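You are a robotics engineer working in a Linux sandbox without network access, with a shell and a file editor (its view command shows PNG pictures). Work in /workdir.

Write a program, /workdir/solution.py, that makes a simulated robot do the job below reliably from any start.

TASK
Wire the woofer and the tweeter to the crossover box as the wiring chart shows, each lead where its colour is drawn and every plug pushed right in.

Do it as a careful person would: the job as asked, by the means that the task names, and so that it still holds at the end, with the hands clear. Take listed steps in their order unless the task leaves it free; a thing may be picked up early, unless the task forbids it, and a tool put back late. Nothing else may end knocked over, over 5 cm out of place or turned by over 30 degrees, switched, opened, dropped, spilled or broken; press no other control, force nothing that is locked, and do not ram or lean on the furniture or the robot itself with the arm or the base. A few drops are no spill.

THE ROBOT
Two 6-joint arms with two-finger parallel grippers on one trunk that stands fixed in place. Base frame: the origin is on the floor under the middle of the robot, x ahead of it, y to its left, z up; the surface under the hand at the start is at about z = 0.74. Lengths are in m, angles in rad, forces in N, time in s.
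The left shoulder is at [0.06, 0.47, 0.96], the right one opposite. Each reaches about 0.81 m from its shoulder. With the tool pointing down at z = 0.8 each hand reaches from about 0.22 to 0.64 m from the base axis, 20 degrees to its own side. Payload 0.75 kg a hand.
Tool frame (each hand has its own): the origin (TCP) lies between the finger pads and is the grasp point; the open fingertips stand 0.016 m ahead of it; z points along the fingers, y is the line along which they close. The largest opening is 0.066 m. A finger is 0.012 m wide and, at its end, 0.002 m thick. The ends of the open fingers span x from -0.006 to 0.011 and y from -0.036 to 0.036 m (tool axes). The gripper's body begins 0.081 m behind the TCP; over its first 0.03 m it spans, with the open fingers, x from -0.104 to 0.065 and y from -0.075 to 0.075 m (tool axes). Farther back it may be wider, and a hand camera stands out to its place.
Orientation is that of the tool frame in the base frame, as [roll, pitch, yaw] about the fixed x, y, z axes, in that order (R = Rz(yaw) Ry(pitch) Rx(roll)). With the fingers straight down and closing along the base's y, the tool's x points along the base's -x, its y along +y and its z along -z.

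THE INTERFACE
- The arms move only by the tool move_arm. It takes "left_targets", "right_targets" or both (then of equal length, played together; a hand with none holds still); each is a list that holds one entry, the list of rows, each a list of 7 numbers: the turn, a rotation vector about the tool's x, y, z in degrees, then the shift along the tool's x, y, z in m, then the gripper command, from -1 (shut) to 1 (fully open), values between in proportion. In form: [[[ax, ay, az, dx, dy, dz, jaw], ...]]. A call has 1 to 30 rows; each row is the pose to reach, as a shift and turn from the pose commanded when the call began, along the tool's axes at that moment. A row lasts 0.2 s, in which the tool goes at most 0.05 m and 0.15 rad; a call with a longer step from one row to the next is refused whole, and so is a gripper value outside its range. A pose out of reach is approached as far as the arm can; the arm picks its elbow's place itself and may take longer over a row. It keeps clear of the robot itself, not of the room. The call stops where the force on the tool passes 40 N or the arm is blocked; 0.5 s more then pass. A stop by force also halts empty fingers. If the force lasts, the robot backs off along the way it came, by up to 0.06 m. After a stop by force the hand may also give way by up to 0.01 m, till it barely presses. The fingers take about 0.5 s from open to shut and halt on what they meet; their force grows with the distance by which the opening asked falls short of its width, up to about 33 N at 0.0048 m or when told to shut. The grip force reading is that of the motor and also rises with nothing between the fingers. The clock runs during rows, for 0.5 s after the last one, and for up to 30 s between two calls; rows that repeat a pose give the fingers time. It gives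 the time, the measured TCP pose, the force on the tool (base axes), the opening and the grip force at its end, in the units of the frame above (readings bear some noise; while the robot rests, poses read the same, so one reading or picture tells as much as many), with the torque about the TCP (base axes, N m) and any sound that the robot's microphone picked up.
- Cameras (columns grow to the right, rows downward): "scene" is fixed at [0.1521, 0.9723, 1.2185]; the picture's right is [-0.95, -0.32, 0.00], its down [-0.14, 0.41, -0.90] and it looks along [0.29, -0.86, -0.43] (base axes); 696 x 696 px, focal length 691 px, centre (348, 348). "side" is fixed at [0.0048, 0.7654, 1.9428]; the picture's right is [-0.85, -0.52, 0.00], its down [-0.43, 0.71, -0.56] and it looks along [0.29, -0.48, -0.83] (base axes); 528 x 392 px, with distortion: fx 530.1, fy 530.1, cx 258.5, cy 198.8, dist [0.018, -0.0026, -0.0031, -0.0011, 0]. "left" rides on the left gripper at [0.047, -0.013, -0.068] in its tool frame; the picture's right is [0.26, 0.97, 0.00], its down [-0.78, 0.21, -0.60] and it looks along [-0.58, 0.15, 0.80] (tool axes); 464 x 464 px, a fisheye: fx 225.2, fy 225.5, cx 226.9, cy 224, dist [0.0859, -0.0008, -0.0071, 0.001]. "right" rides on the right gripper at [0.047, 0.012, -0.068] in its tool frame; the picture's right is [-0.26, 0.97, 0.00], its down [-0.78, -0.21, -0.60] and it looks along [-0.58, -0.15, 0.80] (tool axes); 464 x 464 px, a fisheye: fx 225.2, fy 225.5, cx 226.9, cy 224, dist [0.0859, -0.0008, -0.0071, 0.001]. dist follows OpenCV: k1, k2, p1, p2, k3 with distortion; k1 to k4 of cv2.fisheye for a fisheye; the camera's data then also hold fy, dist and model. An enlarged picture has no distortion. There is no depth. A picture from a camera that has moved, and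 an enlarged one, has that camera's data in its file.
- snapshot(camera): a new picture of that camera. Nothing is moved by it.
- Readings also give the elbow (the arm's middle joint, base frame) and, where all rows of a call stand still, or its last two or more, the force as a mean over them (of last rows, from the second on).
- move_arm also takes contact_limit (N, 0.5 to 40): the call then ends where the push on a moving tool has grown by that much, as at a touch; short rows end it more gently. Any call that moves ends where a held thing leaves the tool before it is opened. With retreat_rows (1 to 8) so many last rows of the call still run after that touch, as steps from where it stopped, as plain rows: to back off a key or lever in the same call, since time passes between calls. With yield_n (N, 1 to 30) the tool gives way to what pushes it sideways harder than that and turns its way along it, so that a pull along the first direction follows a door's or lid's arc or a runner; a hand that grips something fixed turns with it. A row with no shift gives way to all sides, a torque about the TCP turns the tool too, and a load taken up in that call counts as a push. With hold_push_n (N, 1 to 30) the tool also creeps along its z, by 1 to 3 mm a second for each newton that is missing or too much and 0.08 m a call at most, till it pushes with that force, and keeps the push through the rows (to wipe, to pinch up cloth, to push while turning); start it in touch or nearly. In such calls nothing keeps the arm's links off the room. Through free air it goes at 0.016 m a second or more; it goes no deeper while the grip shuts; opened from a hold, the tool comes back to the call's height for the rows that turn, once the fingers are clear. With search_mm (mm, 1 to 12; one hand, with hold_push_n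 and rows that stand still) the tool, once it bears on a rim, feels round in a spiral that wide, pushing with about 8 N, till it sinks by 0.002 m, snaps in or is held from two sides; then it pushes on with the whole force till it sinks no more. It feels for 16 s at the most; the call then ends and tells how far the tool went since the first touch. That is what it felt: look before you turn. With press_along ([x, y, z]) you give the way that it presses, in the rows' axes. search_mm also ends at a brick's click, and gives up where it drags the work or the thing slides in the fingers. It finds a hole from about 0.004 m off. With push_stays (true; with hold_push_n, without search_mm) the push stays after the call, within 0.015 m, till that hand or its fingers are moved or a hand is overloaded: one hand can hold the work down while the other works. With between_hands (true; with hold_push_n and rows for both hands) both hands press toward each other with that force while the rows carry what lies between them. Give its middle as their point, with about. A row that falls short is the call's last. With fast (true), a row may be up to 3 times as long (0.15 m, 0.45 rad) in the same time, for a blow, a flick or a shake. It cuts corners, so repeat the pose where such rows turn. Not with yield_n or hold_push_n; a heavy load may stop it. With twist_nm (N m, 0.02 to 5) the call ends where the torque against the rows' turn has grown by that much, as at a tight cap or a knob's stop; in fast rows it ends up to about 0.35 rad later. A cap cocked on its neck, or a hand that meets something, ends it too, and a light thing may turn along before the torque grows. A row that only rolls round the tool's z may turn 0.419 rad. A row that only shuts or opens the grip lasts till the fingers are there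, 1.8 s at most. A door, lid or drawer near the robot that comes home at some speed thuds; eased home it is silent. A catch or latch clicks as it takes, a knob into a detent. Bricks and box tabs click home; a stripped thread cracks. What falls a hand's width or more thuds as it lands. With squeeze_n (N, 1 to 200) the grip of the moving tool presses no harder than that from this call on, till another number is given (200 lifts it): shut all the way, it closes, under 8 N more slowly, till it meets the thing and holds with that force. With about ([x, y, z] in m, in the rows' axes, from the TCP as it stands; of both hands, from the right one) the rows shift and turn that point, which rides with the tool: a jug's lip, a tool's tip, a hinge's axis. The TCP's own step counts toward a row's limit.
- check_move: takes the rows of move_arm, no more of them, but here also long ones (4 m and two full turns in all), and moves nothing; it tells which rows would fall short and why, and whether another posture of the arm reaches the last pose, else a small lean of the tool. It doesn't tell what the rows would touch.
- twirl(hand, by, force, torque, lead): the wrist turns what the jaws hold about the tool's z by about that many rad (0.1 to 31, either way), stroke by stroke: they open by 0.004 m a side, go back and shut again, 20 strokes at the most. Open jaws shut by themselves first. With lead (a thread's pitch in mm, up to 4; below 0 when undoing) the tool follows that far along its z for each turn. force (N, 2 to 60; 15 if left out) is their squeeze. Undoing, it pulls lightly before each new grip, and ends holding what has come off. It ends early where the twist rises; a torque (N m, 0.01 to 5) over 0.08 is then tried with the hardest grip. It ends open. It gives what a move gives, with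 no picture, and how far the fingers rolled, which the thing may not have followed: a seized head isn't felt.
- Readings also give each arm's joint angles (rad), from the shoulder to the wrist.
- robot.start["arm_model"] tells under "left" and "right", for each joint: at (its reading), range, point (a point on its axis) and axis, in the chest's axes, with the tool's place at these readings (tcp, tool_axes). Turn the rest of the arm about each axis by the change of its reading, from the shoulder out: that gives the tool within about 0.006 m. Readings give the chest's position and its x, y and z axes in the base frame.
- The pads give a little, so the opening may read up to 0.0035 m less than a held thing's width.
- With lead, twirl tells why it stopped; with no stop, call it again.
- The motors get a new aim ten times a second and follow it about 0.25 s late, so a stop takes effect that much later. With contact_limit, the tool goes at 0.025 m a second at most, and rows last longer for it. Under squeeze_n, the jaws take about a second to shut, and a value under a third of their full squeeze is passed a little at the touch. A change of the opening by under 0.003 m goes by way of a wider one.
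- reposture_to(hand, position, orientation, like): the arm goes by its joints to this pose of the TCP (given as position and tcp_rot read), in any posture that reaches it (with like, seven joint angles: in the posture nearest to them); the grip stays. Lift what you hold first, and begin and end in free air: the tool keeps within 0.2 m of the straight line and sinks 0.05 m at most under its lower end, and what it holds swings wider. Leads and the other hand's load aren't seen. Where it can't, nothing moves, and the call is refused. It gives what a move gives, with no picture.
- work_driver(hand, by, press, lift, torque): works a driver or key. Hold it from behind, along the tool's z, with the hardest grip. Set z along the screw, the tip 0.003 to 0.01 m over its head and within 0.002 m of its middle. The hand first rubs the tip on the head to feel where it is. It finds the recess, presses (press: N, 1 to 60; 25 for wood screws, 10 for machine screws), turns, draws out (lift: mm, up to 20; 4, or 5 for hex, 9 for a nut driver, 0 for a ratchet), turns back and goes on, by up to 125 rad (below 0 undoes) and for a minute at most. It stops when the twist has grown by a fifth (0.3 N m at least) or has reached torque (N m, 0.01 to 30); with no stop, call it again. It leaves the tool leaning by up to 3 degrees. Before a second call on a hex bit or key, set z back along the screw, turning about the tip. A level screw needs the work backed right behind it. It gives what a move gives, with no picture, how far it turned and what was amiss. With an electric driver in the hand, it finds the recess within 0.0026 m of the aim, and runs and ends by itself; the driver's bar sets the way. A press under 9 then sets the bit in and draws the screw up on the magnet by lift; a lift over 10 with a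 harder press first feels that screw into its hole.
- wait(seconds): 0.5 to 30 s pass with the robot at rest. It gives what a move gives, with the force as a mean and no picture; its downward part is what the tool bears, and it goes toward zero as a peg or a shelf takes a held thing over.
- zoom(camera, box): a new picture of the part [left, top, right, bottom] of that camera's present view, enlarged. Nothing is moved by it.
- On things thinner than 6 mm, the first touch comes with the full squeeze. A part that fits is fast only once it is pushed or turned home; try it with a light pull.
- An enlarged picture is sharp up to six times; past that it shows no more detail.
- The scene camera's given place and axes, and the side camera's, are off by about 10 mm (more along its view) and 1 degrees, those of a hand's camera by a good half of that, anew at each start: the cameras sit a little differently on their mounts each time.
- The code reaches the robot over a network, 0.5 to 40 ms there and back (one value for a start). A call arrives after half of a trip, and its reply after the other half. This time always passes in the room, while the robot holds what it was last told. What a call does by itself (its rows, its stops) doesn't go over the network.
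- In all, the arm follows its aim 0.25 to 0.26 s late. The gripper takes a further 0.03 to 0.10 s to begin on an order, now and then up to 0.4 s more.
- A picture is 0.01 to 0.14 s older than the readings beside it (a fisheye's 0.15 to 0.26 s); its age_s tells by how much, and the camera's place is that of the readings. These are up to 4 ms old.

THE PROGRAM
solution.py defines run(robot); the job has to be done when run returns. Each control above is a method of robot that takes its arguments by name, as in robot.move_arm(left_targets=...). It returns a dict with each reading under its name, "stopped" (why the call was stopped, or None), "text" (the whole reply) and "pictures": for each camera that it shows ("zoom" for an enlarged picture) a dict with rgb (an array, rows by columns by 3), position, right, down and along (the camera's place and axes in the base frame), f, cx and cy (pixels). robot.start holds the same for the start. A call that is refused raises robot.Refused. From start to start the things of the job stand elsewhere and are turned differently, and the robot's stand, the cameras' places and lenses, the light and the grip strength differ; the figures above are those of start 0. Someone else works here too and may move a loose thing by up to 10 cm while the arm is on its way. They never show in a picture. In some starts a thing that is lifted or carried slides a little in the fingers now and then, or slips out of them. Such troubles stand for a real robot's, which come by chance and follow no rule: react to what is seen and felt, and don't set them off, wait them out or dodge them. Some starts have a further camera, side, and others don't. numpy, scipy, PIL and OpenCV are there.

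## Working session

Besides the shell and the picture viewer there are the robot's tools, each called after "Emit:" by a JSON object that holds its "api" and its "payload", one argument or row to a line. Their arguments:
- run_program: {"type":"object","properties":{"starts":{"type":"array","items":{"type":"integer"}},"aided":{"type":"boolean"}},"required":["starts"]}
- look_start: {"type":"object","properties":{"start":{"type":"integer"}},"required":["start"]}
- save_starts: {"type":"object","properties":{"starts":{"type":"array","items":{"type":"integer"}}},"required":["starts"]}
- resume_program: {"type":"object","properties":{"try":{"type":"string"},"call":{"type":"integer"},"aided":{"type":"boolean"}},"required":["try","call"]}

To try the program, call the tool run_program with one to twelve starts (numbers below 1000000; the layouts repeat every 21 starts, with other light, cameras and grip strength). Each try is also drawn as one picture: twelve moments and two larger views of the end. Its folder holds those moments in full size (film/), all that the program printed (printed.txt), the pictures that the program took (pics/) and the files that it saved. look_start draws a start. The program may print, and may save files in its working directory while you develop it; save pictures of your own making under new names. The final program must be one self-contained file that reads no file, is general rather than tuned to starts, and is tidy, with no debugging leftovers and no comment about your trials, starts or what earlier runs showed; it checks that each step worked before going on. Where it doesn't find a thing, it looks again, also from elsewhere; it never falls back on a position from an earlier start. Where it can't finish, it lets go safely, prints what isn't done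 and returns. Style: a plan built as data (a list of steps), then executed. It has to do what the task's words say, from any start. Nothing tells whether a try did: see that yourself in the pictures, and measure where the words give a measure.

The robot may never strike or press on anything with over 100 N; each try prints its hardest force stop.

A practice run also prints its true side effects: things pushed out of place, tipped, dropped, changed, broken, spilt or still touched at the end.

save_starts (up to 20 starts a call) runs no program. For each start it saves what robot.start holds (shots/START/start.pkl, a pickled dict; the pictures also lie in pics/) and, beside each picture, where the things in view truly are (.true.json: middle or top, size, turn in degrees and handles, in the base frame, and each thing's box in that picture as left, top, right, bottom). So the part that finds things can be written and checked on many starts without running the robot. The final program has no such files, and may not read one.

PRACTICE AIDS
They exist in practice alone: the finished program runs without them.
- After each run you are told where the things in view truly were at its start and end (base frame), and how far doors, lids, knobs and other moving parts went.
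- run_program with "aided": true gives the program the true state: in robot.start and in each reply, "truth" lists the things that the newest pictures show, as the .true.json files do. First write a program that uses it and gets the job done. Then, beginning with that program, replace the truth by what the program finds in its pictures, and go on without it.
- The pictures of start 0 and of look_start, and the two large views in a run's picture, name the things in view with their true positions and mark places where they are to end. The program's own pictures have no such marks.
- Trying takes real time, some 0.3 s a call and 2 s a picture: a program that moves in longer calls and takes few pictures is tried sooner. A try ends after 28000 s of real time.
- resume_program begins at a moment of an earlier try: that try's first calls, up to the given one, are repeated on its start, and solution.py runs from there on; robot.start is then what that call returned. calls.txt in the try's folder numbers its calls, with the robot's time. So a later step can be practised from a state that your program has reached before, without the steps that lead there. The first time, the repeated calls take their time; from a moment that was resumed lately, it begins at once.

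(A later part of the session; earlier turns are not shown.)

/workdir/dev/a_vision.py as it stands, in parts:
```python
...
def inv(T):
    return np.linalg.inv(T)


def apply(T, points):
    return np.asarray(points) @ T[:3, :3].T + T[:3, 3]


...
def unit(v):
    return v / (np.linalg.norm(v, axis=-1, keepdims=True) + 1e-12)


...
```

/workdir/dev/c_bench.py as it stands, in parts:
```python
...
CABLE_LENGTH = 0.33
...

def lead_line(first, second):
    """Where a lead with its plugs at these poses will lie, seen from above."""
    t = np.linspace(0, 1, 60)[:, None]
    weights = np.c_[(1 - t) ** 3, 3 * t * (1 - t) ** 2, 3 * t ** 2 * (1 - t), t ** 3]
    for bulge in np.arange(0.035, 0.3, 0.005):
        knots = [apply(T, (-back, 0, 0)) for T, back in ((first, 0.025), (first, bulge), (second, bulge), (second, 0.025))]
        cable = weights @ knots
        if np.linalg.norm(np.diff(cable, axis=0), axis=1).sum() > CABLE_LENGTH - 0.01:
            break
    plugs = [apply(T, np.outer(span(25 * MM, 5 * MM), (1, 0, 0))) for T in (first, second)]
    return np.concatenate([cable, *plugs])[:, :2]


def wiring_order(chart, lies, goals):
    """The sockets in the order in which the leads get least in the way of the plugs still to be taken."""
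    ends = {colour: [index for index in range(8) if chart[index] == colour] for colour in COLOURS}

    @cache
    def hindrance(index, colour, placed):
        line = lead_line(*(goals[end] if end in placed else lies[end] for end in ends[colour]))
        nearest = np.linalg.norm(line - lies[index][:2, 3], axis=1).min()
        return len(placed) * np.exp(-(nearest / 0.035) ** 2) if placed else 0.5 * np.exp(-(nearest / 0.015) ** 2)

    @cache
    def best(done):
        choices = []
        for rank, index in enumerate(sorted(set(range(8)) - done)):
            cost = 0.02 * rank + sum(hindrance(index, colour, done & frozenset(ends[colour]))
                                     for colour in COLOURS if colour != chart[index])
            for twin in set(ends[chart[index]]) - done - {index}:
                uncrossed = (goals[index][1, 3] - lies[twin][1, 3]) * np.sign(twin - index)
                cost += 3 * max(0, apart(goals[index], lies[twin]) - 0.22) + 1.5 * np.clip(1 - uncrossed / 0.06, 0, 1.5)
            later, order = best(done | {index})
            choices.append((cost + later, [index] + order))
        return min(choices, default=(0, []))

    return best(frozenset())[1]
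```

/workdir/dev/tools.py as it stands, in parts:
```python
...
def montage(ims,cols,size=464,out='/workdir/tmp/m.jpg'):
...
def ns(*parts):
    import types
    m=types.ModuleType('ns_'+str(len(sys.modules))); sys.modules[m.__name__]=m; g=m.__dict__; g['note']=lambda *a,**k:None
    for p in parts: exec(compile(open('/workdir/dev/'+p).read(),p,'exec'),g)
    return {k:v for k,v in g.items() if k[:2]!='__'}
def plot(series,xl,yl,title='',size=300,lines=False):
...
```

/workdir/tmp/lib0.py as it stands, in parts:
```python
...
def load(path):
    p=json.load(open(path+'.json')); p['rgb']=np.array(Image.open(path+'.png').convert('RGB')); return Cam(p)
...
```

```bash
cd /workdir/dev; cat t55.py t56.py t57.py t59.py t61.py tl.py z_dev.py; ls /workdir /workdir/tmp | head -60
```

```text
"""slim copies of the logs (no pictures)"""
from tools import *
out={}
if os.path.exists('/workdir/tmp/slim.pkl'): out=pickle.load(open('/workdir/tmp/slim.pkl','rb'))
for d in sorted(glob.glob('/workdir/runs/0*')):
    run=os.path.basename(d)
    if int(run[:3])<22 or run in out or not os.path.exists(d+'/log.pkl'): continue
    try: L=loadlog(run)
    except Exception as ex: print(run,'ERR',ex); continue
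    S=[]
    for e in L:
        if e['kind'] in('go','start'): continue
        e={k:v for k,v in e.items() if k not in('pic','fits','cov','command','read','mount','offsets')}
        if e.get('truth'): e['truth']=[(t['name'],t['centre'],t.get('yaw')) for t in e['truth'] if t['name'].endswith(('plug','box')) and 'centre' in t]
        if 'reply' in e: e['reply']={k:v for k,v in e['reply'].items() if k in('t','stopped','heard') or k.endswith('wrist_force')}
        S.append(e)
    out[run]=S
pickle.dump(out,open('/workdir/tmp/slim.pkl','wb')); print(len(out),sorted({r[:3] for r in out}))
"""tug readings: in carries of steps without trouble, and otherwise"""
from tools import *
A=pickle.load(open('/workdir/tmp/slim.pkl','rb'))
rows=[]
for run,L in A.items():
    if int(run[:3])<25: continue
    cur=[]; kind='put'; step=''
    def flush():
        global cur
        if cur: rows.append((max(t for t,_ in cur),run,int(run.split('start')[1])%21,cur[0][1],kind,step,[round(float(t),1) for t,_ in cur]))
        cur=[]
    for e in L:
        if e['kind']=='tug': cur.append((e['tug'],e['call']))
        elif e['kind']!='send':
            flush(); kind='lay' if e['kind']=='lay' else 'put'
            if e['kind']=='step' and e.get('what')=='begin': step=e['name']
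for k in('put','lay'):
    m=np.array([r[0] for r in rows if r[4]==k]); print(k,len(m),np.histogram(m,[0,1,2,2.5,3,3.5,4,5,6.5,99])[0])
for r in sorted(rows,reverse=True)[:42]: print(r[1],r[2],r[3],r[4],r[5][4:],r[6])
"""first grasp of each socket: predicted distance to finished / half-done leads vs troubles"""
from tools import *
g=ns('a_vision.py','b_arm.py','c_bench.py'); globals().update(g)
A=pickle.load(open('/workdir/tmp/slim.pkl','rb'))
chart=('red','black','red','black','yellow','blue','blue','yellow'); twin=[2,3,0,1,7,6,5,4]
rows=[]
for run,L in A.items():
    if int(run[:3]) not in(24,25,26,29,30,31): continue
    done=set(); first={}; tro={}; idx=None; order=[]; loose0=None
    for e in L:
        if e['kind']=='pairs': pairs=e['pairs']
        if e['kind']=='loose' and not order: loose0=e['loose']
        if e['kind']=='hold':
            idx=e['index']
            if idx not in first: first[idx]=(e['at'],set(done),e['call']); order.append(idx)
        if e['kind']=='fit' and e['what']=='gap' and e['share']>0.55: done.add(e['index'])
        if e['kind']=='trouble' and idx is not None: tro.setdefault(idx,[]).append(e['text'].split(': ')[-1][:14])
    goal=[pairs[i//2]@pose((0,SOCKET_SIDE*(1-2*(i%2)),0))@SEATED for i in range(8)]
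    for i,(at,dn,call) in first.items():
        best=(1,None,0); half=(1,None)
        for j in dn:
            if chart[j]==chart[i]: continue
            if twin[j] in dn:
                line=lead_line(goal[j],goal[twin[j]]); d=np.linalg.norm(line-at[:2,3],axis=1); k=min(58,d.argmin()); t=unit(line[k+1]-line[k])
                if d.min()<best[0]: best=(d.min(),chart[j],np.degrees(np.arccos(abs(t@at[:2,0]))))
            elif twin[j] in first:
                line=lead_line(goal[j],first[twin[j]][0]); d=np.linalg.norm(line-at[:2,3],axis=1).min()
                if d<half[0]: half=(d,chart[j])
        moved=min(apart(at,T) for _,T in loose0[chart[i]])
        rows.append((int(run.split('start')[1])%21,i,run,best,half,moved,tro.get(i,[]),at,twin[i] in dn))
for name,f in(('finished',lambda r:r[3][0]),('half',lambda r:r[4][0])):
    print(name,[(b,sum(1 for r in rows if a<=f(r)*1000<b and r[6]),sum(1 for r in rows if a<=f(r)*1000<b)) for a,b in zip((0,10,20,30,40,50,70),(10,20,30,40,50,70,2000))])
for r in sorted(rows,key=lambda r:r[:3]):
    if r[6] or r[3][0]<0.02: print(r[0],r[1],r[2][1:3]+'_'+r[2][9:],f"fin {r[3][0]*1000:.0f} {r[3][2]:.0f}deg" if r[3][0]<.07 else '-',f"half {r[4][0]*1000:.0f}" if r[4][0]<.07 else '-',f"mv {r[5]*1000:.0f}",'2nd' if r[8] else '1st',len(r[6]),r[6][:1])
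"""where half-done leads really lie: lead pixels of the first look down after plugging, in the socket's frame"""
from tools import *
g=ns('a_vision.py','b_arm.py','c_bench.py'); globals().update(g)
chart=('red','black','red','black','yellow','blue','blue','yellow'); twin=[2,3,0,1,7,6,5,4]
def view_of(e):
    v=View(pic_of(e),e['tool']@e['mount']); v.hidden+=hull_mask(v,finger_solids(e['tool'],e['opening']),1); return v
rows=[]
for run in sorted(sum((glob.glob('/workdir/runs/'+p+'_*') for p in('026','029','030','031')),[])):
    name=os.path.basename(run)
    if not os.path.exists(run+'/log.pkl'): continue
    L=loadlog(name); done=[]; fresh=False; down=False; started=False
    for e in L:
        if e['kind']=='pairs': pairs=e['pairs']
        if e['kind']=='hold': started=True
        if e['kind']=='loose' and not started: loose0=e['loose']
        if e['kind']=='fit' and e['what']=='gap' and e['share']>0.55 and e['index'] not in done: done.append(e['index']); fresh=True
        if e['kind']=='down': down=True
        if e['kind']=='hold': fresh=False
        if e['kind']=='look':
            if fresh and e['opening']>0.06 and twin[done[-1]] not in done and e['tool'][2,3]>0.85:
                i=done[-1]; c=chart[i]; v=view_of(e)
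                m=(v.tint(c)>(2.2 if c=='black' else 0.8))&(cv2.dilate(v.hidden,np.ones((9,9),np.uint8))<0.5)
                ys,xs=np.nonzero(m); k=np.random.permutation(len(xs))[:1500]
                rays=np.c_[(np.c_[xs[k],ys[k]]+.5-v.centre)/v.focal,np.ones(len(k))]@v.place[:3,:3].T; eye=v.place[:3,3]
                goal=pairs[i//2]@pose((0,SOCKET_SIDE*(1-2*(i%2)),0))@SEATED
                z=np.full(len(k),TABLE+0.01)
                for _ in range(4):
                    P=eye+rays*((z-eye[2])/rays[:,2])[:,None]
                    z=TABLE+0.004+0.035*np.clip(1-(np.linalg.norm(P[:,:2]-goal[:2,3],axis=1)-0.03)/0.09,0,1)
                two=sorted([T for _,T in loose0[c]],key=lambda T:-T[1,3])
                if len(two)==2: rows.append((name,i,goal,two[int(twin[i]>i)],P[:,:2]))
                fresh=False
pickle.dump(rows,open('/workdir/tmp/t59.pkl','wb')); print(len(rows))
from tools import *
from scipy.optimize import minimize
from scipy.spatial import cKDTree
g=ns('a_vision.py','b_arm.py','c_bench.py'); globals().update(g)
rows=pickle.load(open('/workdir/tmp/t59.pkl','rb')); D=[]; seen=set()
for name,i,goal,tw,P in rows:
    key=(int(name.split('start')[1])%21,i)
    if i in(1,3) or key in seen: continue
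    T=apply(inv(goal),tw[:3,3])[:2]; sg=np.array([1,np.sign(T[1])]); q=apply(inv(goal),np.c_[P,np.zeros(len(P))])[:,:2]*sg
    q=q[(q[:,0]<-0.035)&(q[:,0]>-0.25)&(q[:,1]>-0.09)&(q[:,1]<0.26)]
    if len(q)<100: continue
    q=np.unique(np.round(q/0.005),axis=0)*0.005; seen.add(key); D.append((T*sg,q,key))
t=np.linspace(0,1,80)[:,None]; W=np.c_[(1-t)**3,3*t*(1-t)**2,3*t**2*(1-t),t**3]
def curve(T,p):
    a1,b1,b2,w,Ln=p; P0=np.array([-0.025,0]); S=np.arange(0.02,0.4,0.02)
    f=lambda s:W@np.array([P0,P0+s*np.array([-a1,-b1]),P0+s*np.array([-1,-b2])+w*(T-P0),T])
    return f(np.interp(Ln,[np.linalg.norm(np.diff(f(s),axis=0),axis=1).sum() for s in S],S))
def dist(p): return [cKDTree(curve(T,p)).query(q)[0] for T,q,_ in D]
def loss(p): return np.mean([np.mean(np.log(1+(d/0.008)**2)) for d in dist(p)])
print(len(D))
r=minimize(loss,[0.8,0.2,0,0.1,0.35],method='Nelder-Mead',options=dict(maxfev=350,xatol=.01,fatol=.002)); print(r.x,r.fun,np.percentile(np.concatenate(dist(r.x)),[50,75,90])*1000)
for p in ([1,.15,.15,0,.35],[.7,.15,.15,0,.35],[.5,.2,.1,0,.35],[.5,.2,0,0,.35],[.6,.25,0,0,.35],[.5,.25,0,0,.34],[.5,.25,0,0,.36]): print(p,loss(p))
print([(k,round(np.median(d)*1000)) for (T,q,k),d in zip(D,dist(r.x)) if np.median(d)>0.012])
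"""tl.py RUN [first last]: a timeline of a run"""
from tools import *
run=sys.argv[1]
if not os.path.exists('/workdir/runs/'+run): run=os.path.basename(sorted(glob.glob('/workdir/runs/'+run+'*'))[-1])
L=loadlog(run)
a=int(sys.argv[2]) if len(sys.argv)>2 else 0; b=int(sys.argv[3]) if len(sys.argv)>3 else 10**6
full=len(sys.argv)>4
t=0; steps=[]
K=np.r_[[1000]*3,[57.3]*3]
def flush():
    global steps
    if steps:
        r=[e for e in steps if e['what']=='run']; p=[e for e in steps if e['what']=='push']
        if full:
            for e in steps: print('     ',e['call'],e['what'],(e['tip']*1000).round(1),e['force'].round(1),round(e.get('owed',0)*1000,1))
        elif p: print(f"    {steps[0]['call']}-{steps[-1]['call']} run->{(r[-1]['tip']*1000).round(1) if r else ''} push n={len(p)} end {(p[-1]['tip']*1000).round(1)} F {p[-1]['force'].round(0)} minFx {min(e['force'][0] for e in p):.0f} owed {p[-1]['owed']*1000:.1f}")
    steps=[]
for e in L:
    if e['kind']=='send': t=e['reply']['t']
    if not a<=e['call']<=b: continue
    k=e['kind']
    if k=='step' and e['what'] in('run','push'): steps.append(e); continue
    if k in('send','go','look'):
        if k=='send' and e['reply']['stopped']: flush(); print('   ',e['call'],'STOP',e['reply']['stopped'][:100])
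        continue
    flush()
    if k=='step': print(e['call'],f't={t:.0f}',e['name'])
    elif k=='trouble': print('   ',e['call'],'TROUBLE',e['text'][:150])
    elif k=='hold': print('   ',e['call'],'hold',e['side'],f"cost {e['cost']:.2f} lean {e['lean']*57.3:.0f} pitch {np.arctan2(e['plug'][2,0],-e['plug'][0,0])*57.3:.0f}",*([f"skew {e['skew']*57.3:.0f} op {e['opening']*1000:.0f} at",(e['at'][:2,3]*1000).round(),round(np.arctan2(e['at'][1,0],e['at'][0,0])*57.3)] if 'skew' in e else []))
    elif k=='fit' and (full or e['what'] in('gap',) or e['share']<0.7): print('   ',e['call'],e['what'],e.get('index',''),e.get('colour',''),f"{e['share']:.2f}",(e['change']*K).round(1))
    elif k=='tug' and (full or e['tug']>3): print('   ',e['call'],'tug',round(e['tug'],1),e['force'].round(1))
    elif k=='lay': print('   ',e['call'],'lay',(e['at'][:3,3]*1000).round(),'->',(e['spot'][:2,3]*1000).round())
    elif k=='plugs' and full: print('   ',e['call'],'plugs',[(c,round(s,2),(T[:2,3]*1000).round(),round(np.arctan2(T[1,0],T[0,0])*57.3)) for c,s,T,_ in e['found']])
flush(); print('t',t)

#DEV-BEGIN
import pickle, traceback
from copy import deepcopy
np.set_printoptions(linewidth=200, suppress=True, precision=1)
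LOG = []
LAST = {}


def note(kind, **what):
    if "reply" in what:
        what["truth"] = what["reply"].get("truth")
        what["reply"] = {k: v for k, v in what["reply"].items() if k not in ("pictures", "truth", "arm_model")}
    if "view" in what:
        what.pop("view")
        what.update(pic=LAST["pic"], truth=LAST["truth"])
    LOG.append(dict(kind=kind, call=LAST.get("n", 0), **deepcopy(what)))


class Spy:
    def __init__(self, robot):
        self.r, self.start, self.Refused = robot, robot.start, robot.Refused

    def __getattr__(self, name):
        def call(**kw):
            reply = getattr(self.r, name)(**kw)
            LAST["n"] = LAST.get("n", 0) + 1
            if reply.get("pictures"):
                pic = dict(list(reply["pictures"].values())[0])
                pic["rgb"] = cv2.imencode(".png", pic["rgb"])[1]
                LAST.update(pic=pic, truth=reply.get("truth"))
            return reply
        return call


_run = run


def run(robot):
    note("start", start={k: v for k, v in robot.start.items() if k != "pictures"}, lens={s: {k: v for k, v in robot.start["pictures"][s].items() if k != "rgb"} for s in ("left", "right")})
    try:
        _run(Spy(robot))
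    except Exception:
        print(traceback.format_exc())
    try:
        for cam in ("scene",):
            p = robot.snapshot(camera=cam)
            note("end", truth=p.get("truth"))
    except Exception:
        pass
    pickle.dump(LOG, open("log.pkl", "wb"))
#DEV-END
/workdir:
dev
pics
runs
shots
solution.py
start0
tmp

/workdir/tmp:
a.jpg
d_exp.py
face0.py
fing0.py
fing1.py
g1.py
g2.py
g3.py
holds.pkl
kin.py
lib0.py
m.jpg
m1.jpg
m2.jpg
mont.py
mounts.pkl
o.txt
order_new.txt
order_old.txt
play.py
sheet.py
sheet0.png
sheet12.png
sheet18.png
sheet6.png
slim.pkl
sysid.pkl
sysid2.pkl
t16_after.txt
t16_before.txt
t59.pkl
tug.pkl
```

```bash
cd /workdir/dev; python3 t55.py; python3 t56.py; python3 t57.py
```

```text
71 ['022', '023', '024', '025', '026', '027', '028', '029', '030', '031']
put 537 [422  54  11   8  11  15   4   3   9]
lay 69 [39 10  2  1  4  5  2  1  5]
025_start117 12 258 put red plug in woofer + [17.2]
031_start351 15 430 lay blue plug in tweeter + [11.3]
031_start372 15 235 lay black plug in LOW - [0.3, 1.0, 10.7]
026_start131 5 195 put red plug in woofer + [2.9, 10.7]
030_start246 15 240 lay black plug in LOW - [9.1]
025_start117 12 102 put red plug in LOW + [5.9, 8.4]
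031_start328 13 276 lay yellow plug in HIGH + [2.6, 8.3]
025_start117 12 328 put yellow plug in HIGH + [5.2, 8.1]
025_start117 12 355 put yellow plug in HIGH + [3.8, 7.9, 6.0, 6.6, 7.6, 1.4, 1.0, 0.8, 1.5, 1.1]
029_start1002 15 245 put black plug in LOW - [7.8]
031_start372 15 208 lay black plug in LOW - [0.0, 0.2, 0.1, 1.5, 7.7]
029_start1002 15 481 put blue plug in tweeter + [0.0, 6.2, 7.1]
027_start127 1 213 put black plug in LOW - [0.0, 0.2, 0.3, 0.1, 2.1, 6.7]
025_start117 12 447 put yellow plug in tweeter - [3.1, 3.1, 1.2, 0.8, 0.7, 1.1, 0.9, 2.4, 3.4, 6.7]
029_start1009 1 181 put black plug in LOW - [0.0, 0.0, 0.6, 0.4, 0.7, 6.2]
025_start115 10 250 put red plug in woofer + [4.2, 6.1, 0.3, 1.0, 1.2, 0.4]
031_start351 15 408 lay blue plug in tweeter + [5.5, 5.2, 5.5]
028_start204 15 519 put blue plug in tweeter + [0.4, 5.4, 0.7, 0.0, 0.3, 0.1]
025_start104 20 368 put blue plug in HIGH - [3.7, 4.9, 2.3, 1.3, 1.6]
025_start115 10 378 put blue plug in HIGH - [4.1, 4.8, 1.5, 2.4]
029_start1010 2 703 lay yellow plug in HIGH + [0.0, 0.8, 0.2, 0.0, 0.0, 0.2, 1.5, 2.2, 4.5]
025_start113 8 92 put black plug in woofer - [3.0, 4.3, 0.4, 0.3, 0.6, 1.0]
029_start1010 2 464 lay yellow plug in HIGH + [1.5, 0.9, 1.5, 2.3, 4.2]
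026_start133 7 272 put yellow plug in tweeter - [0.0, 0.6, 1.9, 0.3, 1.7, 1.1, 0.4, 4.1]
025_start117 12 143 lay red plug in LOW + [4.0, 1.4, 2.1, 1.7, 1.4]
025_start104 20 60 put red plug in woofer + [4.0, 3.8, 0.5, 0.9]
029_start1010 2 555 lay yellow plug in HIGH + [0.5, 0.0, 2.0, 2.3, 3.9]
025_start117 12 213 put black plug in LOW - [3.2, 3.8, 0.7, 1.5, 1.4, 0.9, 1.6]
025_start117 12 60 put black plug in woofer - [3.8, 2.6, 1.9, 1.4, 1.9, 0.5]
029_start1010 2 441 lay yellow plug in HIGH + [3.8, 0.5, 0.1, 1.8, 1.8]
025_start113 8 194 put black plug in LOW - [3.8, 2.8, 1.2, 1.3, 0.8, 0.6]
028_start212 2 479 lay yellow plug in HIGH + [0.0, 2.0, 1.4, 3.8, 2.4]
025_start104 20 144 put red plug in LOW + [3.8, 3.2, 1.1, 1.3, 0.7, 1.5, 1.6, 1.2]
025_start117 12 164 put red plug in LOW + [3.7, 2.8, 0.6, 1.9, 1.2, 2.4, 0.8]
025_start115 10 205 put black plug in LOW - [3.7, 3.7, 1.9, 1.4, 1.3, 0.4]
025_start113 8 144 put red plug in LOW + [3.7, 3.4, 1.3, 0.3, 0.6, 1.7]
025_start104 20 325 put yellow plug in tweeter - [3.7, 2.8, 0.7, 0.6, 1.3, 1.0, 0.8]
025_start117 12 404 put blue plug in tweeter + [3.7, 3.7, 1.2, 0.0, 0.6]
025_start113 8 50 put red plug in woofer + [3.7, 2.4, 1.1, 0.8, 1.2, 1.5]
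030_start246 15 501 lay blue plug in tweeter + [3.0, 1.8, 3.7]
025_start115 10 334 put yellow plug in tweeter - [3.6, 3.1, 0.9, 1.3, 2.1, 1.6, 1.3, 0.8]
026_start135 9 235 put black plug in LOW - [0.0, 0.4, 3.6, 0.9, 0.4, 0.9]
finished [(10, 15, 18), (20, 3, 10), (30, 1, 15), (40, 0, 16), (50, 0, 12), (70, 6, 38), (2000, 22, 331)]
half [(10, 12, 33), (20, 4, 19), (30, 0, 15), (40, 1, 21), (50, 1, 11), (70, 3, 22), (2000, 26, 319)]
2 4 29_1010 fin 27 68deg - mv 39 2nd 7 ['the right arm ']
2 6 29_1010 - half 5 mv 3 2nd 1 ['the blue plug ']
2 6 31_317 - half 8 mv 1 2nd 1 ['another lead h']
5 0 24_110 fin 6 6deg - mv 24 2nd 2 ['a lead pulls a']
5 0 26_131 fin 7 10deg - mv 25 2nd 1 ['a lead pulls a']
5 0 30_215 fin 9 10deg - mv 28 2nd 0 []
5 3 24_131 - half 3 mv 39 2nd 1 ['the black plug']
7 6 30_217 fin 12 11deg - mv 30 2nd 0 []
7 7 30_217 - half 16 mv 3 1st 2 ['another lead h']
7 7 30_238 - half 14 mv 3 1st 2 ['another lead h']
7 7 31_301 - half 16 mv 2 1st 1 ['another lead h']
8 6 24_113 - - mv 13 2nd 4 ['the socket HIG']
8 6 25_113 - - mv 14 2nd 4 ['the socket twe']
8 7 24_113 - half 69 mv 9 2nd 1 ['a lead pulls a']
9 6 26_135 fin 17 14deg - mv 106 2nd 0 []
10 5 25_115 fin 67 76deg - mv 3 2nd 4 ['the socket twe']
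12 0 25_117 fin 16 2deg - mv 43 2nd 1 ['a lead pulls a']
12 2 25_117 - half 1 mv 0 1st 3 ['a lead pulls a']
12 2 30_222 - half 6 mv 2 1st 1 ['another lead h']
12 2 31_306 - half 4 mv 1 1st 3 ['another lead h']
12 3 31_306 - half 2 mv 38 2nd 1 ['another lead h']
12 4 25_117 fin 0 2deg - mv 112 1st 1 ['a lead pulls a']
12 4 31_306 fin 14 35deg - mv 63 1st 0 []
12 5 25_117 fin 56 66deg - mv 6 2nd 4 ['the socket twe']
12 5 26_138 fin 56 66deg - mv 4 2nd 1 ['the fingers do']
12 5 29_1020 fin 55 63deg - mv 3 2nd 1 ['the fingers do']
13 2 30_244 - half 1 mv 6 2nd 2 ['the fingers do']
13 2 31_307 - half 2 mv 8 2nd 3 ['the fingers do']
13 2 31_349 - half 2 mv 9 2nd 3 ['the fingers do']
13 3 29_1021 - half 57 mv 44 2nd 4 ['the black plug']
13 3 30_223 - half 57 mv 53 2nd 3 ['the black plug']
13 3 30_244 fin 59 14deg - mv 50 2nd 1 ['the fingers do']
13 4 29_1021 fin 1 69deg half 49 mv 141 1st 2 ['the yellow plu']
13 4 30_244 fin 18 48deg - mv 202 1st 0 []
13 4 31_307 fin 6 22deg - mv 131 1st 3 ['the fingers do']
13 4 31_328 fin 9 42deg half 36 mv 139 1st 2 ['another lead h']
13 4 31_349 fin 2 66deg - mv 138 1st 0 []
15 0 30_246 - half 2 mv 76 2nd 1 ['another lead h']
15 0 30_267 - half 7 mv 78 2nd 1 ['another lead h']
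15 1 29_1002 - half 14 mv 1 1st 1 ['the black plug']
15 2 30_267 - - mv 1 1st 3 ['the force on t']
15 3 29_1002 fin 15 10deg - mv 67 2nd 2 ['a lead pulls a']
15 3 30_246 fin 4 25deg - mv 36 2nd 3 ['another lead h']
15 3 30_267 fin 12 0deg - mv 62 2nd 0 []
15 3 31_351 fin 8 21deg - mv 28 2nd 0 []
15 3 31_372 fin 7 22deg - mv 40 2nd 4 ['another lead h']
15 6 29_1002 fin 12 16deg - mv 49 2nd 1 ['a lead pulls a']
15 6 30_225 fin 3 13deg - mv 55 2nd 1 ['the blue plug ']
15 6 30_246 fin 3 12deg - mv 52 2nd 2 ['another lead h']
15 6 30_267 fin 5 11deg - mv 53 2nd 2 ['another lead h']
15 6 31_309 fin 7 7deg - mv 49 2nd 3 ['another lead h']
15 6 31_330 fin 6 7deg - mv 53 2nd 2 ['another lead h']
15 6 31_351 fin 7 20deg - mv 61 2nd 5 ['the blue plug ']
15 6 31_372 fin 2 12deg - mv 55 2nd 2 ['another lead h']
16 0 26_142 fin 20 4deg - mv 73 2nd 0 []
16 6 26_142 fin 14 12deg - mv 7 2nd 0 []
20 5 25_104 fin 57 79deg - mv 2 2nd 2 ['the socket twe']
```

```bash
cd /workdir/dev; cat t52.py t54.py tools.py t58.py; python3 tl.py 031_start351 | cut -c1-170 | head -120
```

```text
"""planner costs, all orders of the left four sockets"""
from lay import *
from types import SimpleNamespace as S
import time, types, itertools
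m=types.ModuleType('sol'); sys.modules['sol']=m
m.note=lambda *a,**k:None
for p in ('a_vision.py','b_arm.py','c_bench.py','d_job.py'): exec(compile(open('/workdir/dev/'+p).read(),p,'exec'),m.__dict__)
globals().update({k:v for k,v in m.__dict__.items() if k[:2]!='__'})
ims=[]
for k in map(int,sys.argv[1:]):
    pairs,loose,leads,box,T=layout(k)
    job=Job(S(start=pickle.load(open(f'/workdir/shots/{k}/start.pkl','rb'))))
    job.pairs=pairs; job.chart=chart=('red','black','red','black','yellow','blue','blue','yellow')
    job.loose={c:[(1,p@pose((-.015,0,0))) for p in v] for c,v in loose.items()}
    lies=[job.plug_for(i) for i in range(8)]; goals=[job.socket(i)@SEATED for i in range(8)]
    ends={c:[i for i in range(8) if chart[i]==c] for c in COLOURS}
    print(k,'lies',[np.round(l[:2,3]*1000).astype(int).tolist() for l in lies],'goals',[np.round(l[:2,3]*1000).astype(int).tolist() for l in goals])
    def near(index,colour,placed):
        line=lead_line(*(goals[e] if e in placed else lies[e] for e in ends[colour]))
        return np.linalg.norm(line-lies[index][:2,3],axis=1).min()
    for group in ((0,1,2,3),(4,5,6,7)):
        rows=[]
        for order in itertools.permutations(group):
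            done=set(); txt=''; tot=0
            for i in order:
                c=0; t=''
                for colour in COLOURS:
                    if colour==chart[i]: continue
                    placed=done&set(ends[colour]); d=near(i,colour,placed)
                    c+=len(placed)*np.exp(-(d/0.035)**2) if placed else 0.5*np.exp(-(d/0.015)**2)
                    if d<0.05: t+=f'{colour[:3]}{len(placed)}:{d*1000:.0f} '
                for twin in set(ends[chart[i]])-done-{i}:
                    un=(goals[i][1,3]-lies[twin][1,3])*np.sign(twin-i); a=apart(goals[i],lies[twin])
                    x=3*max(0,a-0.22)+1.5*np.clip(1-un/0.06,0,1.5); c+=x
                    if x>0.02: t+=f'span{a*1000:.0f},un{un*1000:.0f} '
                done.add(i); tot+=c; txt+=f' {i}[{t.strip()}]'
            rows.append((tot,txt))
        for tot,txt in sorted(rows)[:5]: print(f'   {tot:.2f}',txt)
"""predicted nearness of each new lead to loose plugs"""
from lay import *
from types import SimpleNamespace as S
import time, types, itertools
m=types.ModuleType('sol'); sys.modules['sol']=m
m.note=lambda *a,**k:None
for p in ('a_vision.py','b_arm.py','c_bench.py','d_job.py'): exec(compile(open('/workdir/dev/'+p).read(),p,'exec'),m.__dict__)
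globals().update({k:v for k,v in m.__dict__.items() if k[:2]!='__'})
for k in range(21):
    try: pairs,loose,leads,box,T=layout(k)
    except KeyError: continue
    job=Job(S(start=pickle.load(open(f'/workdir/shots/{k}/start.pkl','rb'))))
    job.pairs=pairs; job.chart=chart=('red','black','red','black','yellow','blue','blue','yellow')
    job.loose={c:[(1,p@pose((-.011,0,0))@pose((-0.004,0,0))) for p in v] for c,v in loose.items()}
    if any(len(v)!=2 for v in loose.values()): continue
    lies=[job.plug_for(i) for i in range(8)]; goals=[job.socket(i)@SEATED for i in range(8)]
    order=wiring_order(chart,lies,goals); at=list(lies); done=set(); out=''
    for i in order:
        at[i]=goals[i]; done.add(i); tw=[j for j in range(8) if j!=i and chart[j]==chart[i]][0]
        line=lead_line(at[i],at[tw]); t=''
        for j in range(8):
            if j not in done and chart[j]!=chart[i]:
                d=np.linalg.norm(line-at[j][:2,3],axis=1).min()
                if d<0.04: t+=f' {j}:{d*1000:.0f}'
        out+=f' {i}'+(f'[{t.strip()}]' if t else '')+('*' if tw not in done and apart(at[i],at[tw])>0.25 else '')
    print(k,out)
import sys, pickle, json, glob, os
sys.path.insert(0,'/workdir/dev')
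from PIL import Image
import numpy as np, cv2
np.set_printoptions(linewidth=200,suppress=True,precision=2)
def loadpic(path):
    p=json.load(open(path+'.json')); p['rgb']=np.array(Image.open(path+'.png').convert('RGB')); return p
def given(p):
    T=np.eye(4); u,_,v=np.linalg.svd(np.array([p['right'],p['down'],p['along']],float).T); T[:3,:3]=u@v; T[:3,3]=p['position']; return T
def montage(ims,cols,size=464,out='/workdir/tmp/m.jpg'):
    o=[]
    for im in ims:
        im=np.clip(im,0,255).astype(np.uint8)
        if im.ndim==2: im=np.dstack([im]*3)
        h,w=im.shape[:2]; k=size/max(h,w)
        im=cv2.resize(im,(int(w*k),int(h*k)),interpolation=cv2.INTER_AREA if k<1 else cv2.INTER_CUBIC)
        c=np.zeros((size,size,3),np.uint8); c[:im.shape[0],:im.shape[1]]=im; o.append(c)
    while len(o)%cols: o.append(np.zeros_like(o[0]))
    Image.fromarray(np.vstack([np.hstack(o[i:i+cols]) for i in range(0,len(o),cols)])).save(out,quality=88)
def draw(view,fits=(),hidden=None,text='',gamma=0.8,k=1):
    im=(255*np.clip(view.rgb/255,0,1)**gamma).astype(np.uint8).copy()
    if k!=1: im=cv2.resize(im,None,fx=k,fy=k,interpolation=cv2.INTER_CUBIC)
    if hidden is not None:
        cv2.drawContours(im,[(c*k).astype(np.int32) for c in cv2.findContours((hidden>.5).astype(np.uint8),cv2.RETR_LIST,cv2.CHAIN_APPROX_NONE)[0]],-1,(255,0,255),1)
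    for f in fits:
        q=view.project(f.points@f.pose[:3,:3].T+f.pose[:3,3])*k
        for p,g,s in zip(q,f.good,f.seen):
            if np.all(np.abs(p)<5000): cv2.circle(im,(int((p[0]-.5)*16),int((p[1]-.5)*16)),14,(0,255,0) if g else (255,128,0) if s else (0,200,255),-1,cv2.LINE_AA,4)
    for i,t in enumerate(text.split('\n')): cv2.putText(im,t,(3,13+14*i),0,0.42,(0,0,0),3); cv2.putText(im,t,(3,13+14*i),0,0.42,(255,255,0),1)
    return im
def loadlog(run):
    L=pickle.load(open(f'/workdir/runs/{run}/log.pkl','rb'))
    return L
def pic_of(e):
    p=dict(e['pic']); p['rgb']=cv2.imdecode(p['rgb'],1); return p
def ns(*parts):
    import types
    m=types.ModuleType('ns_'+str(len(sys.modules))); sys.modules[m.__name__]=m; g=m.__dict__; g['note']=lambda *a,**k:None
    for p in parts: exec(compile(open('/workdir/dev/'+p).read(),p,'exec'),g)
    return {k:v for k,v in g.items() if k[:2]!='__'}
def plot(series,xl,yl,title='',size=300,lines=False):
    im=np.full((size,size,3),255,np.uint8)
    f=lambda x,y:(int((x-xl[0])/(xl[1]-xl[0])*size),int(size-(y-yl[0])/(yl[1]-yl[0])*size))
    cv2.line(im,f(0,yl[0]),f(0,yl[1]),(180,)*3); cv2.line(im,f(xl[0],0),f(xl[1],0),(180,)*3); cv2.rectangle(im,(0,0),(size-1,size-1),(0,0,0))
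    cols=[(255,0,0),(0,0,255),(0,160,0),(200,120,0),(160,0,160),(0,160,160)]
    for k,(X,Y) in enumerate(series):
        P=[f(np.clip(x,*xl),np.clip(y,*yl)) for x,y in zip(X,Y)]
        for p in P: cv2.circle(im,p,2,cols[k%6],-1)
        if lines: cv2.polylines(im,[np.array(P)],False,cols[k%6])
    cv2.putText(im,title,(3,12),0,.4,(0,0,0)); return im
"""true places of loose plugs at the beginning of each step"""
from tools import *
A=pickle.load(open('/workdir/tmp/slim.pkl','rb'))
for run in sys.argv[1:]:
    L=A[run]; known={}; shown={}; print(run,int(run.split('start')[1])%21)
    for e in L:
        if e.get('truth'):
            for c in('red','black','yellow','blue'):
                P=[(round(t[1][0]*1000),round(t[1][1]*1000),round(t[2]+90),t[1][2]) for t in e['truth'] if t[0]==c+' plug']
                if len(P)==2: known[c]=P
        if e['kind']=='step' and e.get('what')=='begin' and ('plug in' in e['name'] or 'room' in e['name']):
            out=''
            for c,P in known.items():
                for k,p in enumerate(P):
                    if p[3]<0.765 and ((c,k) not in shown or max(abs(p[0]-shown[c,k][0]),abs(p[1]-shown[c,k][1]))>10):
                        out+=f' {c}{k}{p[:3]}'; shown[c,k]=p
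            print('  ',e['call'],out,'->',e['name'][4:])
        if e['kind']=='trouble': print('       !',e['text'].split(': ')[-1][:50])
        if e['kind']=='lay': print('       lay',np.round(e['spot'][:2,3]*1000))
        if e['kind']=='step' and e.get('what')=='begin' and 'a look' in e['name']: break
0 t=0 the hand cameras
4 t=8 the boxes
33 t=50 the chart
36 t=60 the leads
50 t=102 the red plug in LOW +
    53 hold left cost 0.23 lean -10 pitch 21 skew 0 op 25 at [428. 167.] 17
    74-90 run->[-2.5 -0.2 -0.2] push n=13 end [17.9 -0.3 -0.7] F [-16.   3.   3.] minFx -16 owed 12.1
    95 gap 2  0.98 [ -0.1  -0.2   0.  -11.1   0.2   0.5]
95 t=159 the black plug in woofer -
    97 hold left cost 0.09 lean -0 pitch 16 skew 0 op 25 at [379.  36.] 22
    120-134 run->[-2.  -0.5  0.2] push n=11 end [17.5 -0.6 -0.1] F [-12.   1.   4.] minFx -12 owed 8.0
    139 gap 1  0.87 [-0.   0.1  0.   3.3 -0.1  0.6]
139 t=212 the red plug in woofer +
    143 hold left cost 0.09 lean -0 pitch 16 skew 0 op 25 at [367. 150.] 47
    166-180 run->[-0.7  0.6 -0.1] push n=11 end [18.7 -0.5 -0.2] F [-14.   0.   2.] minFx -14 owed 8.0
    185 gap 0  0.95 [ 0.1 -0.   0.  -2.8  0.1  0.2]
185 t=269 the black plug in LOW -
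    193 hold left cost 0.57 lean -20 pitch 21 skew 0 op 25 at [403.  53.] -50
    200 follow  black 0.53 [1.9 3.8 0.5 0.8 1.7 3.2]
    202 follow  black 0.70 [ 0.9  0.1  0.5  6.4  1.2 -0.7]
    216-230 run->[-2.2 -0.4 -0.1] push n=11 end [17.3 -0.6  0.5] F [-14.   4.   1.] minFx -14 owed 8.0
    235 gap 3  0.89 [ 0.1 -0.1 -0.  12.3  0.1  0.6]
235 t=349 the yellow plug in HIGH +
    238 hold right cost 0.09 lean 0 pitch 16 skew 0 op 25 at [ 442. -109.] -14
    257-272 run->[-2.3 -0.1 -0. ] push n=12 end [17.8 -0.4  0.3] F [-15.  -2.   2.] minFx -15 owed 9.9
    277 gap 4  0.98 [ 0.2  0.  -0.   0.4  0.2 -0.3]
277 t=403 the blue plug in HIGH -
    279 hold right cost 0.31 lean 0 pitch 16 skew -12 op 25 at [ 427. -345.] 14
    302-316 run->[-2.7 -0.2  0.5] push n=11 end [17.7 -0.1 -0.5] F [-13.  -1.   2.] minFx -13 owed 7.0
    321 gap 5  0.98 [ 0.2 -0.  -0.   0.1  0.1 -0.6]
321 t=454 the yellow plug in tweeter -
    323 hold right cost 0.09 lean 0 pitch 16 skew 0 op 25 at [ 423. -185.] -20
    345-359 run->[-2.3 -1.6 -0. ] push n=11 end [16.6  0.1 -0.6] F [-13.  -1.   3.] minFx -13 owed 8.6
    364 gap 7  0.95 [-0.1  0.   0.   0.9  0.  -0.1]
364 t=502 the blue plug in tweeter +
    376 hold right cost 0.09 lean 0 pitch 16 skew 0 op 25 at [ 398. -290.] -48
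    386 hold  blue 0.39 [-1.6  0.2  0.9  0.  -4.1  0.3]
    386 TROUBLE the blue plug in tweeter +: the blue plug does not show between the fingers as it should
    387 lay [ 400. -290.  788.] -> [ 447. -260.]
396 t=549 the blue plug in tweeter +
    398 hold right cost 0.00 lean 0 pitch 3 skew 0 op 25 at [ 443. -268.] -31
    402 follow  blue 0.63 [ -8.2  -1.6  10.8   3.7 -23.8   2.6]
    405 follow  blue 0.69 [ 1.4 -0.1 -0.4  0.9  1.3 -0.1]
    407 lay [ 399. -254.  801.] -> [ 447. -194.]
    408 tug 5.5 [ 4.5 -3.8 -8.7]
    409 tug 5.2 [-2.7 -9.2 -3.6]
    410 tug 5.5 [-5.3 -9.6 -2.9]
    416 hold right cost 0.09 lean 0 pitch 16 skew 0 op 25 at [ 445. -202.] -17
    425 follow  blue 0.63 [-1.9 -3.5 -1.1  1.5  1.5  1.9]
    428 hold  blue 0.37 [-4.5 -0.4  2.1  0.2 -2.5 -1.2]
    428 TROUBLE the blue plug in tweeter +: the blue plug does not show between the fingers as it should
    429 lay [ 390. -204.  797.] -> [ 447. -294.]
    430 tug 11.3 [ 8.1 -8.6 -7.9]
    437 TROUBLE letting go: a lead pulls at the blue plug
437 t=615 the blue plug in tweeter +
    439 hold right cost 0.09 lean 0 pitch 16 skew 0 op 25 at [ 393. -211.] -32
    457 pair 3  0.11 [ 2.5  3.5 -1.8  0.1  0.  -0.6]
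    459 pair 3  0.28 [ 19.2   1.3  -0.1   0.   -0.  -10.7]
    463 pair 3  0.10 [ 1.5  0.6 -2.   0.1  0.  -1.1]
    463 TROUBLE the blue plug in tweeter +: the socket tweeter + is not in sight
    465 lay [ 439. -285.  861.] -> [ 425. -375.]
474 t=664 the blue plug in tweeter +
    476 hold right cost 0.09 lean 0 pitch 16 skew 0 op 25 at [ 429. -373.] -48
    494 pair 3  0.12 [-1.2 -1.9 -1.8 -0.   0.1 -0.2]
    496 pair 3  0.25 [ 18.9  -0.1  -0.2   0.   -0.1 -10.8]
    500 pair 3  0.09 [ 3.4  2.6 -1.8  0.1  0.  -1.3]
    500 TROUBLE the blue plug in tweeter +: the socket tweeter + is not in sight
    502 lay [ 437. -285.  861.] -> [ 447. -225.]
510 t=713 a look at tweeter
    512 pair 3  0.11 [-1.   7.1  0.5  0.1 -0.   1.4]
    514 pair 3  0.23 [16.2 12.3 -1.7 -0.2  0.  -9.9]
    518 gap 6  0.02 [-14.4  -0.   -0.    0.2  -0.    0.1]
    518 gap 7  0.97 [ -0.6  -0.3   0.1 -11.    0.2   0.3]
518 t=726 a look at HIGH
    520 gap 4  0.98 [ 0.3  0.2  0.  -1.5  0.1 -0.1]
    520 gap 5  0.85 [ 0.2 -0.  -0.1 -7.8  0.1  0.2]
520 t=730 a look at LOW
    523 gap 2  0.97 [ -0.3   0.1   0.1 -14.5   0.1  -0. ]
    523 gap 3  0.83 [ 0.2  0.3 -0.1 16.   0.1  0.4]
523 t=739 a look at woofer
    525 gap 0  0.98 [ 0.2 -0.   0.  -6.8 -0.   0.2]
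    525 gap 1  0.88 [  0.3  -0.   -0.  -13.1  -0.    0.1]
525 t=742 the red plug in LOW +
525 t=742 the black plug in woofer -
525 t=742 the red plug in woofer +
525 t=742 the black plug in LOW -
525 t=742 the yellow plug in HIGH +
525 t=742 the blue plug in HIGH -
525 t=742 the yellow plug in tweeter -
525 t=742 the blue plug in tweeter +
    528 hold right cost 0.09 lean 0 pitch 16 skew 0 op 25 at [ 458. -215.] -8
    547-563 run->[-2.3  0.5  0.4] push n=13 end [17.8  0.6  0.6] F [-13.   2.   4.] minFx -13 owed 12.4
    568 gap 6  0.98 [-0.1 -0.   0.   1.9  0.   0. ]
568 t=797 a look at tweeter
    570 gap 6  1.00 [ 0.   0.   0.  -1.5  0.2  0.4]
    570 gap 7  1.00 [-0.5 -0.1  0.  -9.5  0.1  0.4]
570 t=799 a look at HIGH
    572 gap 4  1.00 [ 0.3  0.1  0.  -1.7  0.2  0. ]
    572 gap 5  0.92 [ 0.4  0.  -0.   5.7  0.   0.1]
572 t=802 a look at LOW
    575 gap 2  0.97 [ -0.3   0.1   0.1 -14.5   0.   -0. ]
    575 gap 3  0.82 [ 0.1  0.3 -0.   1.1  0.1  0.4]
575 t=812 a look at woofer
    577 gap 0  0.98 [ 0.2 -0.   0.  -7.3 -0.1  0.2]
    577 gap 1  0.88 [  0.3  -0.1  -0.  -28.8   0.1   0.1]
577 t=815 the hands clear
t 818.8
```

```bash
cd /workdir/dev; python3 - <<'E'
import re
s=open('c_bench.py').read()
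old=s[s.index('def lead_line'):s.index('def wiring_order')]
new='''def lead_line(first, second):
    """Where a lead with its plugs at these poses will lie, seen from above.

    With just one of them in a socket, the lead bows out behind that one and swings the other into line.
    """
    low, high = sorted((first, second), key=lambda T: T[2, 3])
    t, end = np.linspace(0, 1, 60)[:, None], apply(inv(high), low[:3, 3])
    weights = np.c_[(1 - t) ** 3, 3 * t * (1 - t) ** 2, 3 * t ** 2 * (1 - t), t ** 3]
    for bulge in np.arange(0.035, 0.4, 0.005):
        knots = [apply(T, (-back, 0, 0)) for T, back in ((high, 0.025), (high, bulge), (low, bulge), (low, 0.025))]
        if end[2] < -0.02:
            knots[1:3] = apply(high, [(-0.6 * bulge - 0.01, -0.21 * bulge * np.sign(end[1]), 0), 0.14 * end - (bulge, 0, 0)])
            knots[3] = low[:3, 3] + 0.05 * unit(knots[2] - low[:3, 3])
        cable = weights @ knots
        if np.linalg.norm(np.diff(cable, axis=0), axis=1).sum() > CABLE_LENGTH - 0.01:
            break
    plugs = [np.linspace(tail, T[:3, 3] + 0.025 * unit(T[:3, 3] - tail), 11) for T, tail in ((high, knots[0]), (low, knots[3]))]
    return np.concatenate([cable, *plugs])[:, :2]


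'''
open('c_bench.py','w').write(s.replace(old,new))
E
cat > t63.py <<'E'
"""how well lead_line fits the half-plugged leads seen"""
from tools import *
from scipy.spatial import cKDTree
g=ns('a_vision.py','b_arm.py','c_bench.py'); globals().update(g)
rows=pickle.load(open('/workdir/tmp/t59.pkl','rb')); seen=set(); out=[]; ims=[]
for name,i,goal,tw,P in rows:
    key=(int(name.split('start')[1])%21,i)
    if i in(1,3) or key in seen: continue
    T=apply(inv(goal),tw[:3,3])[:2]; sg=np.array([1,np.sign(T[1])]); q=apply(inv(goal),np.c_[P,np.zeros(len(P))])[:,:2]*sg
    q=q[(q[:,0]<-0.035)&(q[:,0]>-0.25)&(q[:,1]>-0.09)&(q[:,1]<0.26)]
    if len(q)<100: continue
    q=np.unique(np.round(q/0.005),axis=0)*0.005; seen.add(key)
    line=lead_line(goal,tw); line=apply(inv(goal),np.c_[line,np.zeros(len(line))])[:,:2]*sg
    d=cKDTree(line).query(q)[0]; out.append(d)
    ims.append((T[1]*sg[1],plot([(q[:,1],q[:,0]),(line[:,1],line[:,0])],(-.09,.29),(-.3,.08),f'{key} {np.median(d)*1000:.0f}',size=200)))
print(len(out),np.percentile(np.concatenate(out),[50,75,90])*1000)
montage([im for _,im in sorted(ims,key=lambda r:r[0])][:42],7,200)
E
python3 t63.py; python3 t57.py | head -2
```

```text
58 [ 9.27 15.82 22.66]
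finished [(10, 15, 18), (20, 3, 10), (30, 1, 15), (40, 0, 16), (50, 0, 12), (70, 6, 38), (2000, 22, 331)]
half [(10, 4, 14), (20, 5, 17), (30, 1, 18), (40, 8, 25), (50, 0, 30), (70, 2, 18), (2000, 27, 318)]
```

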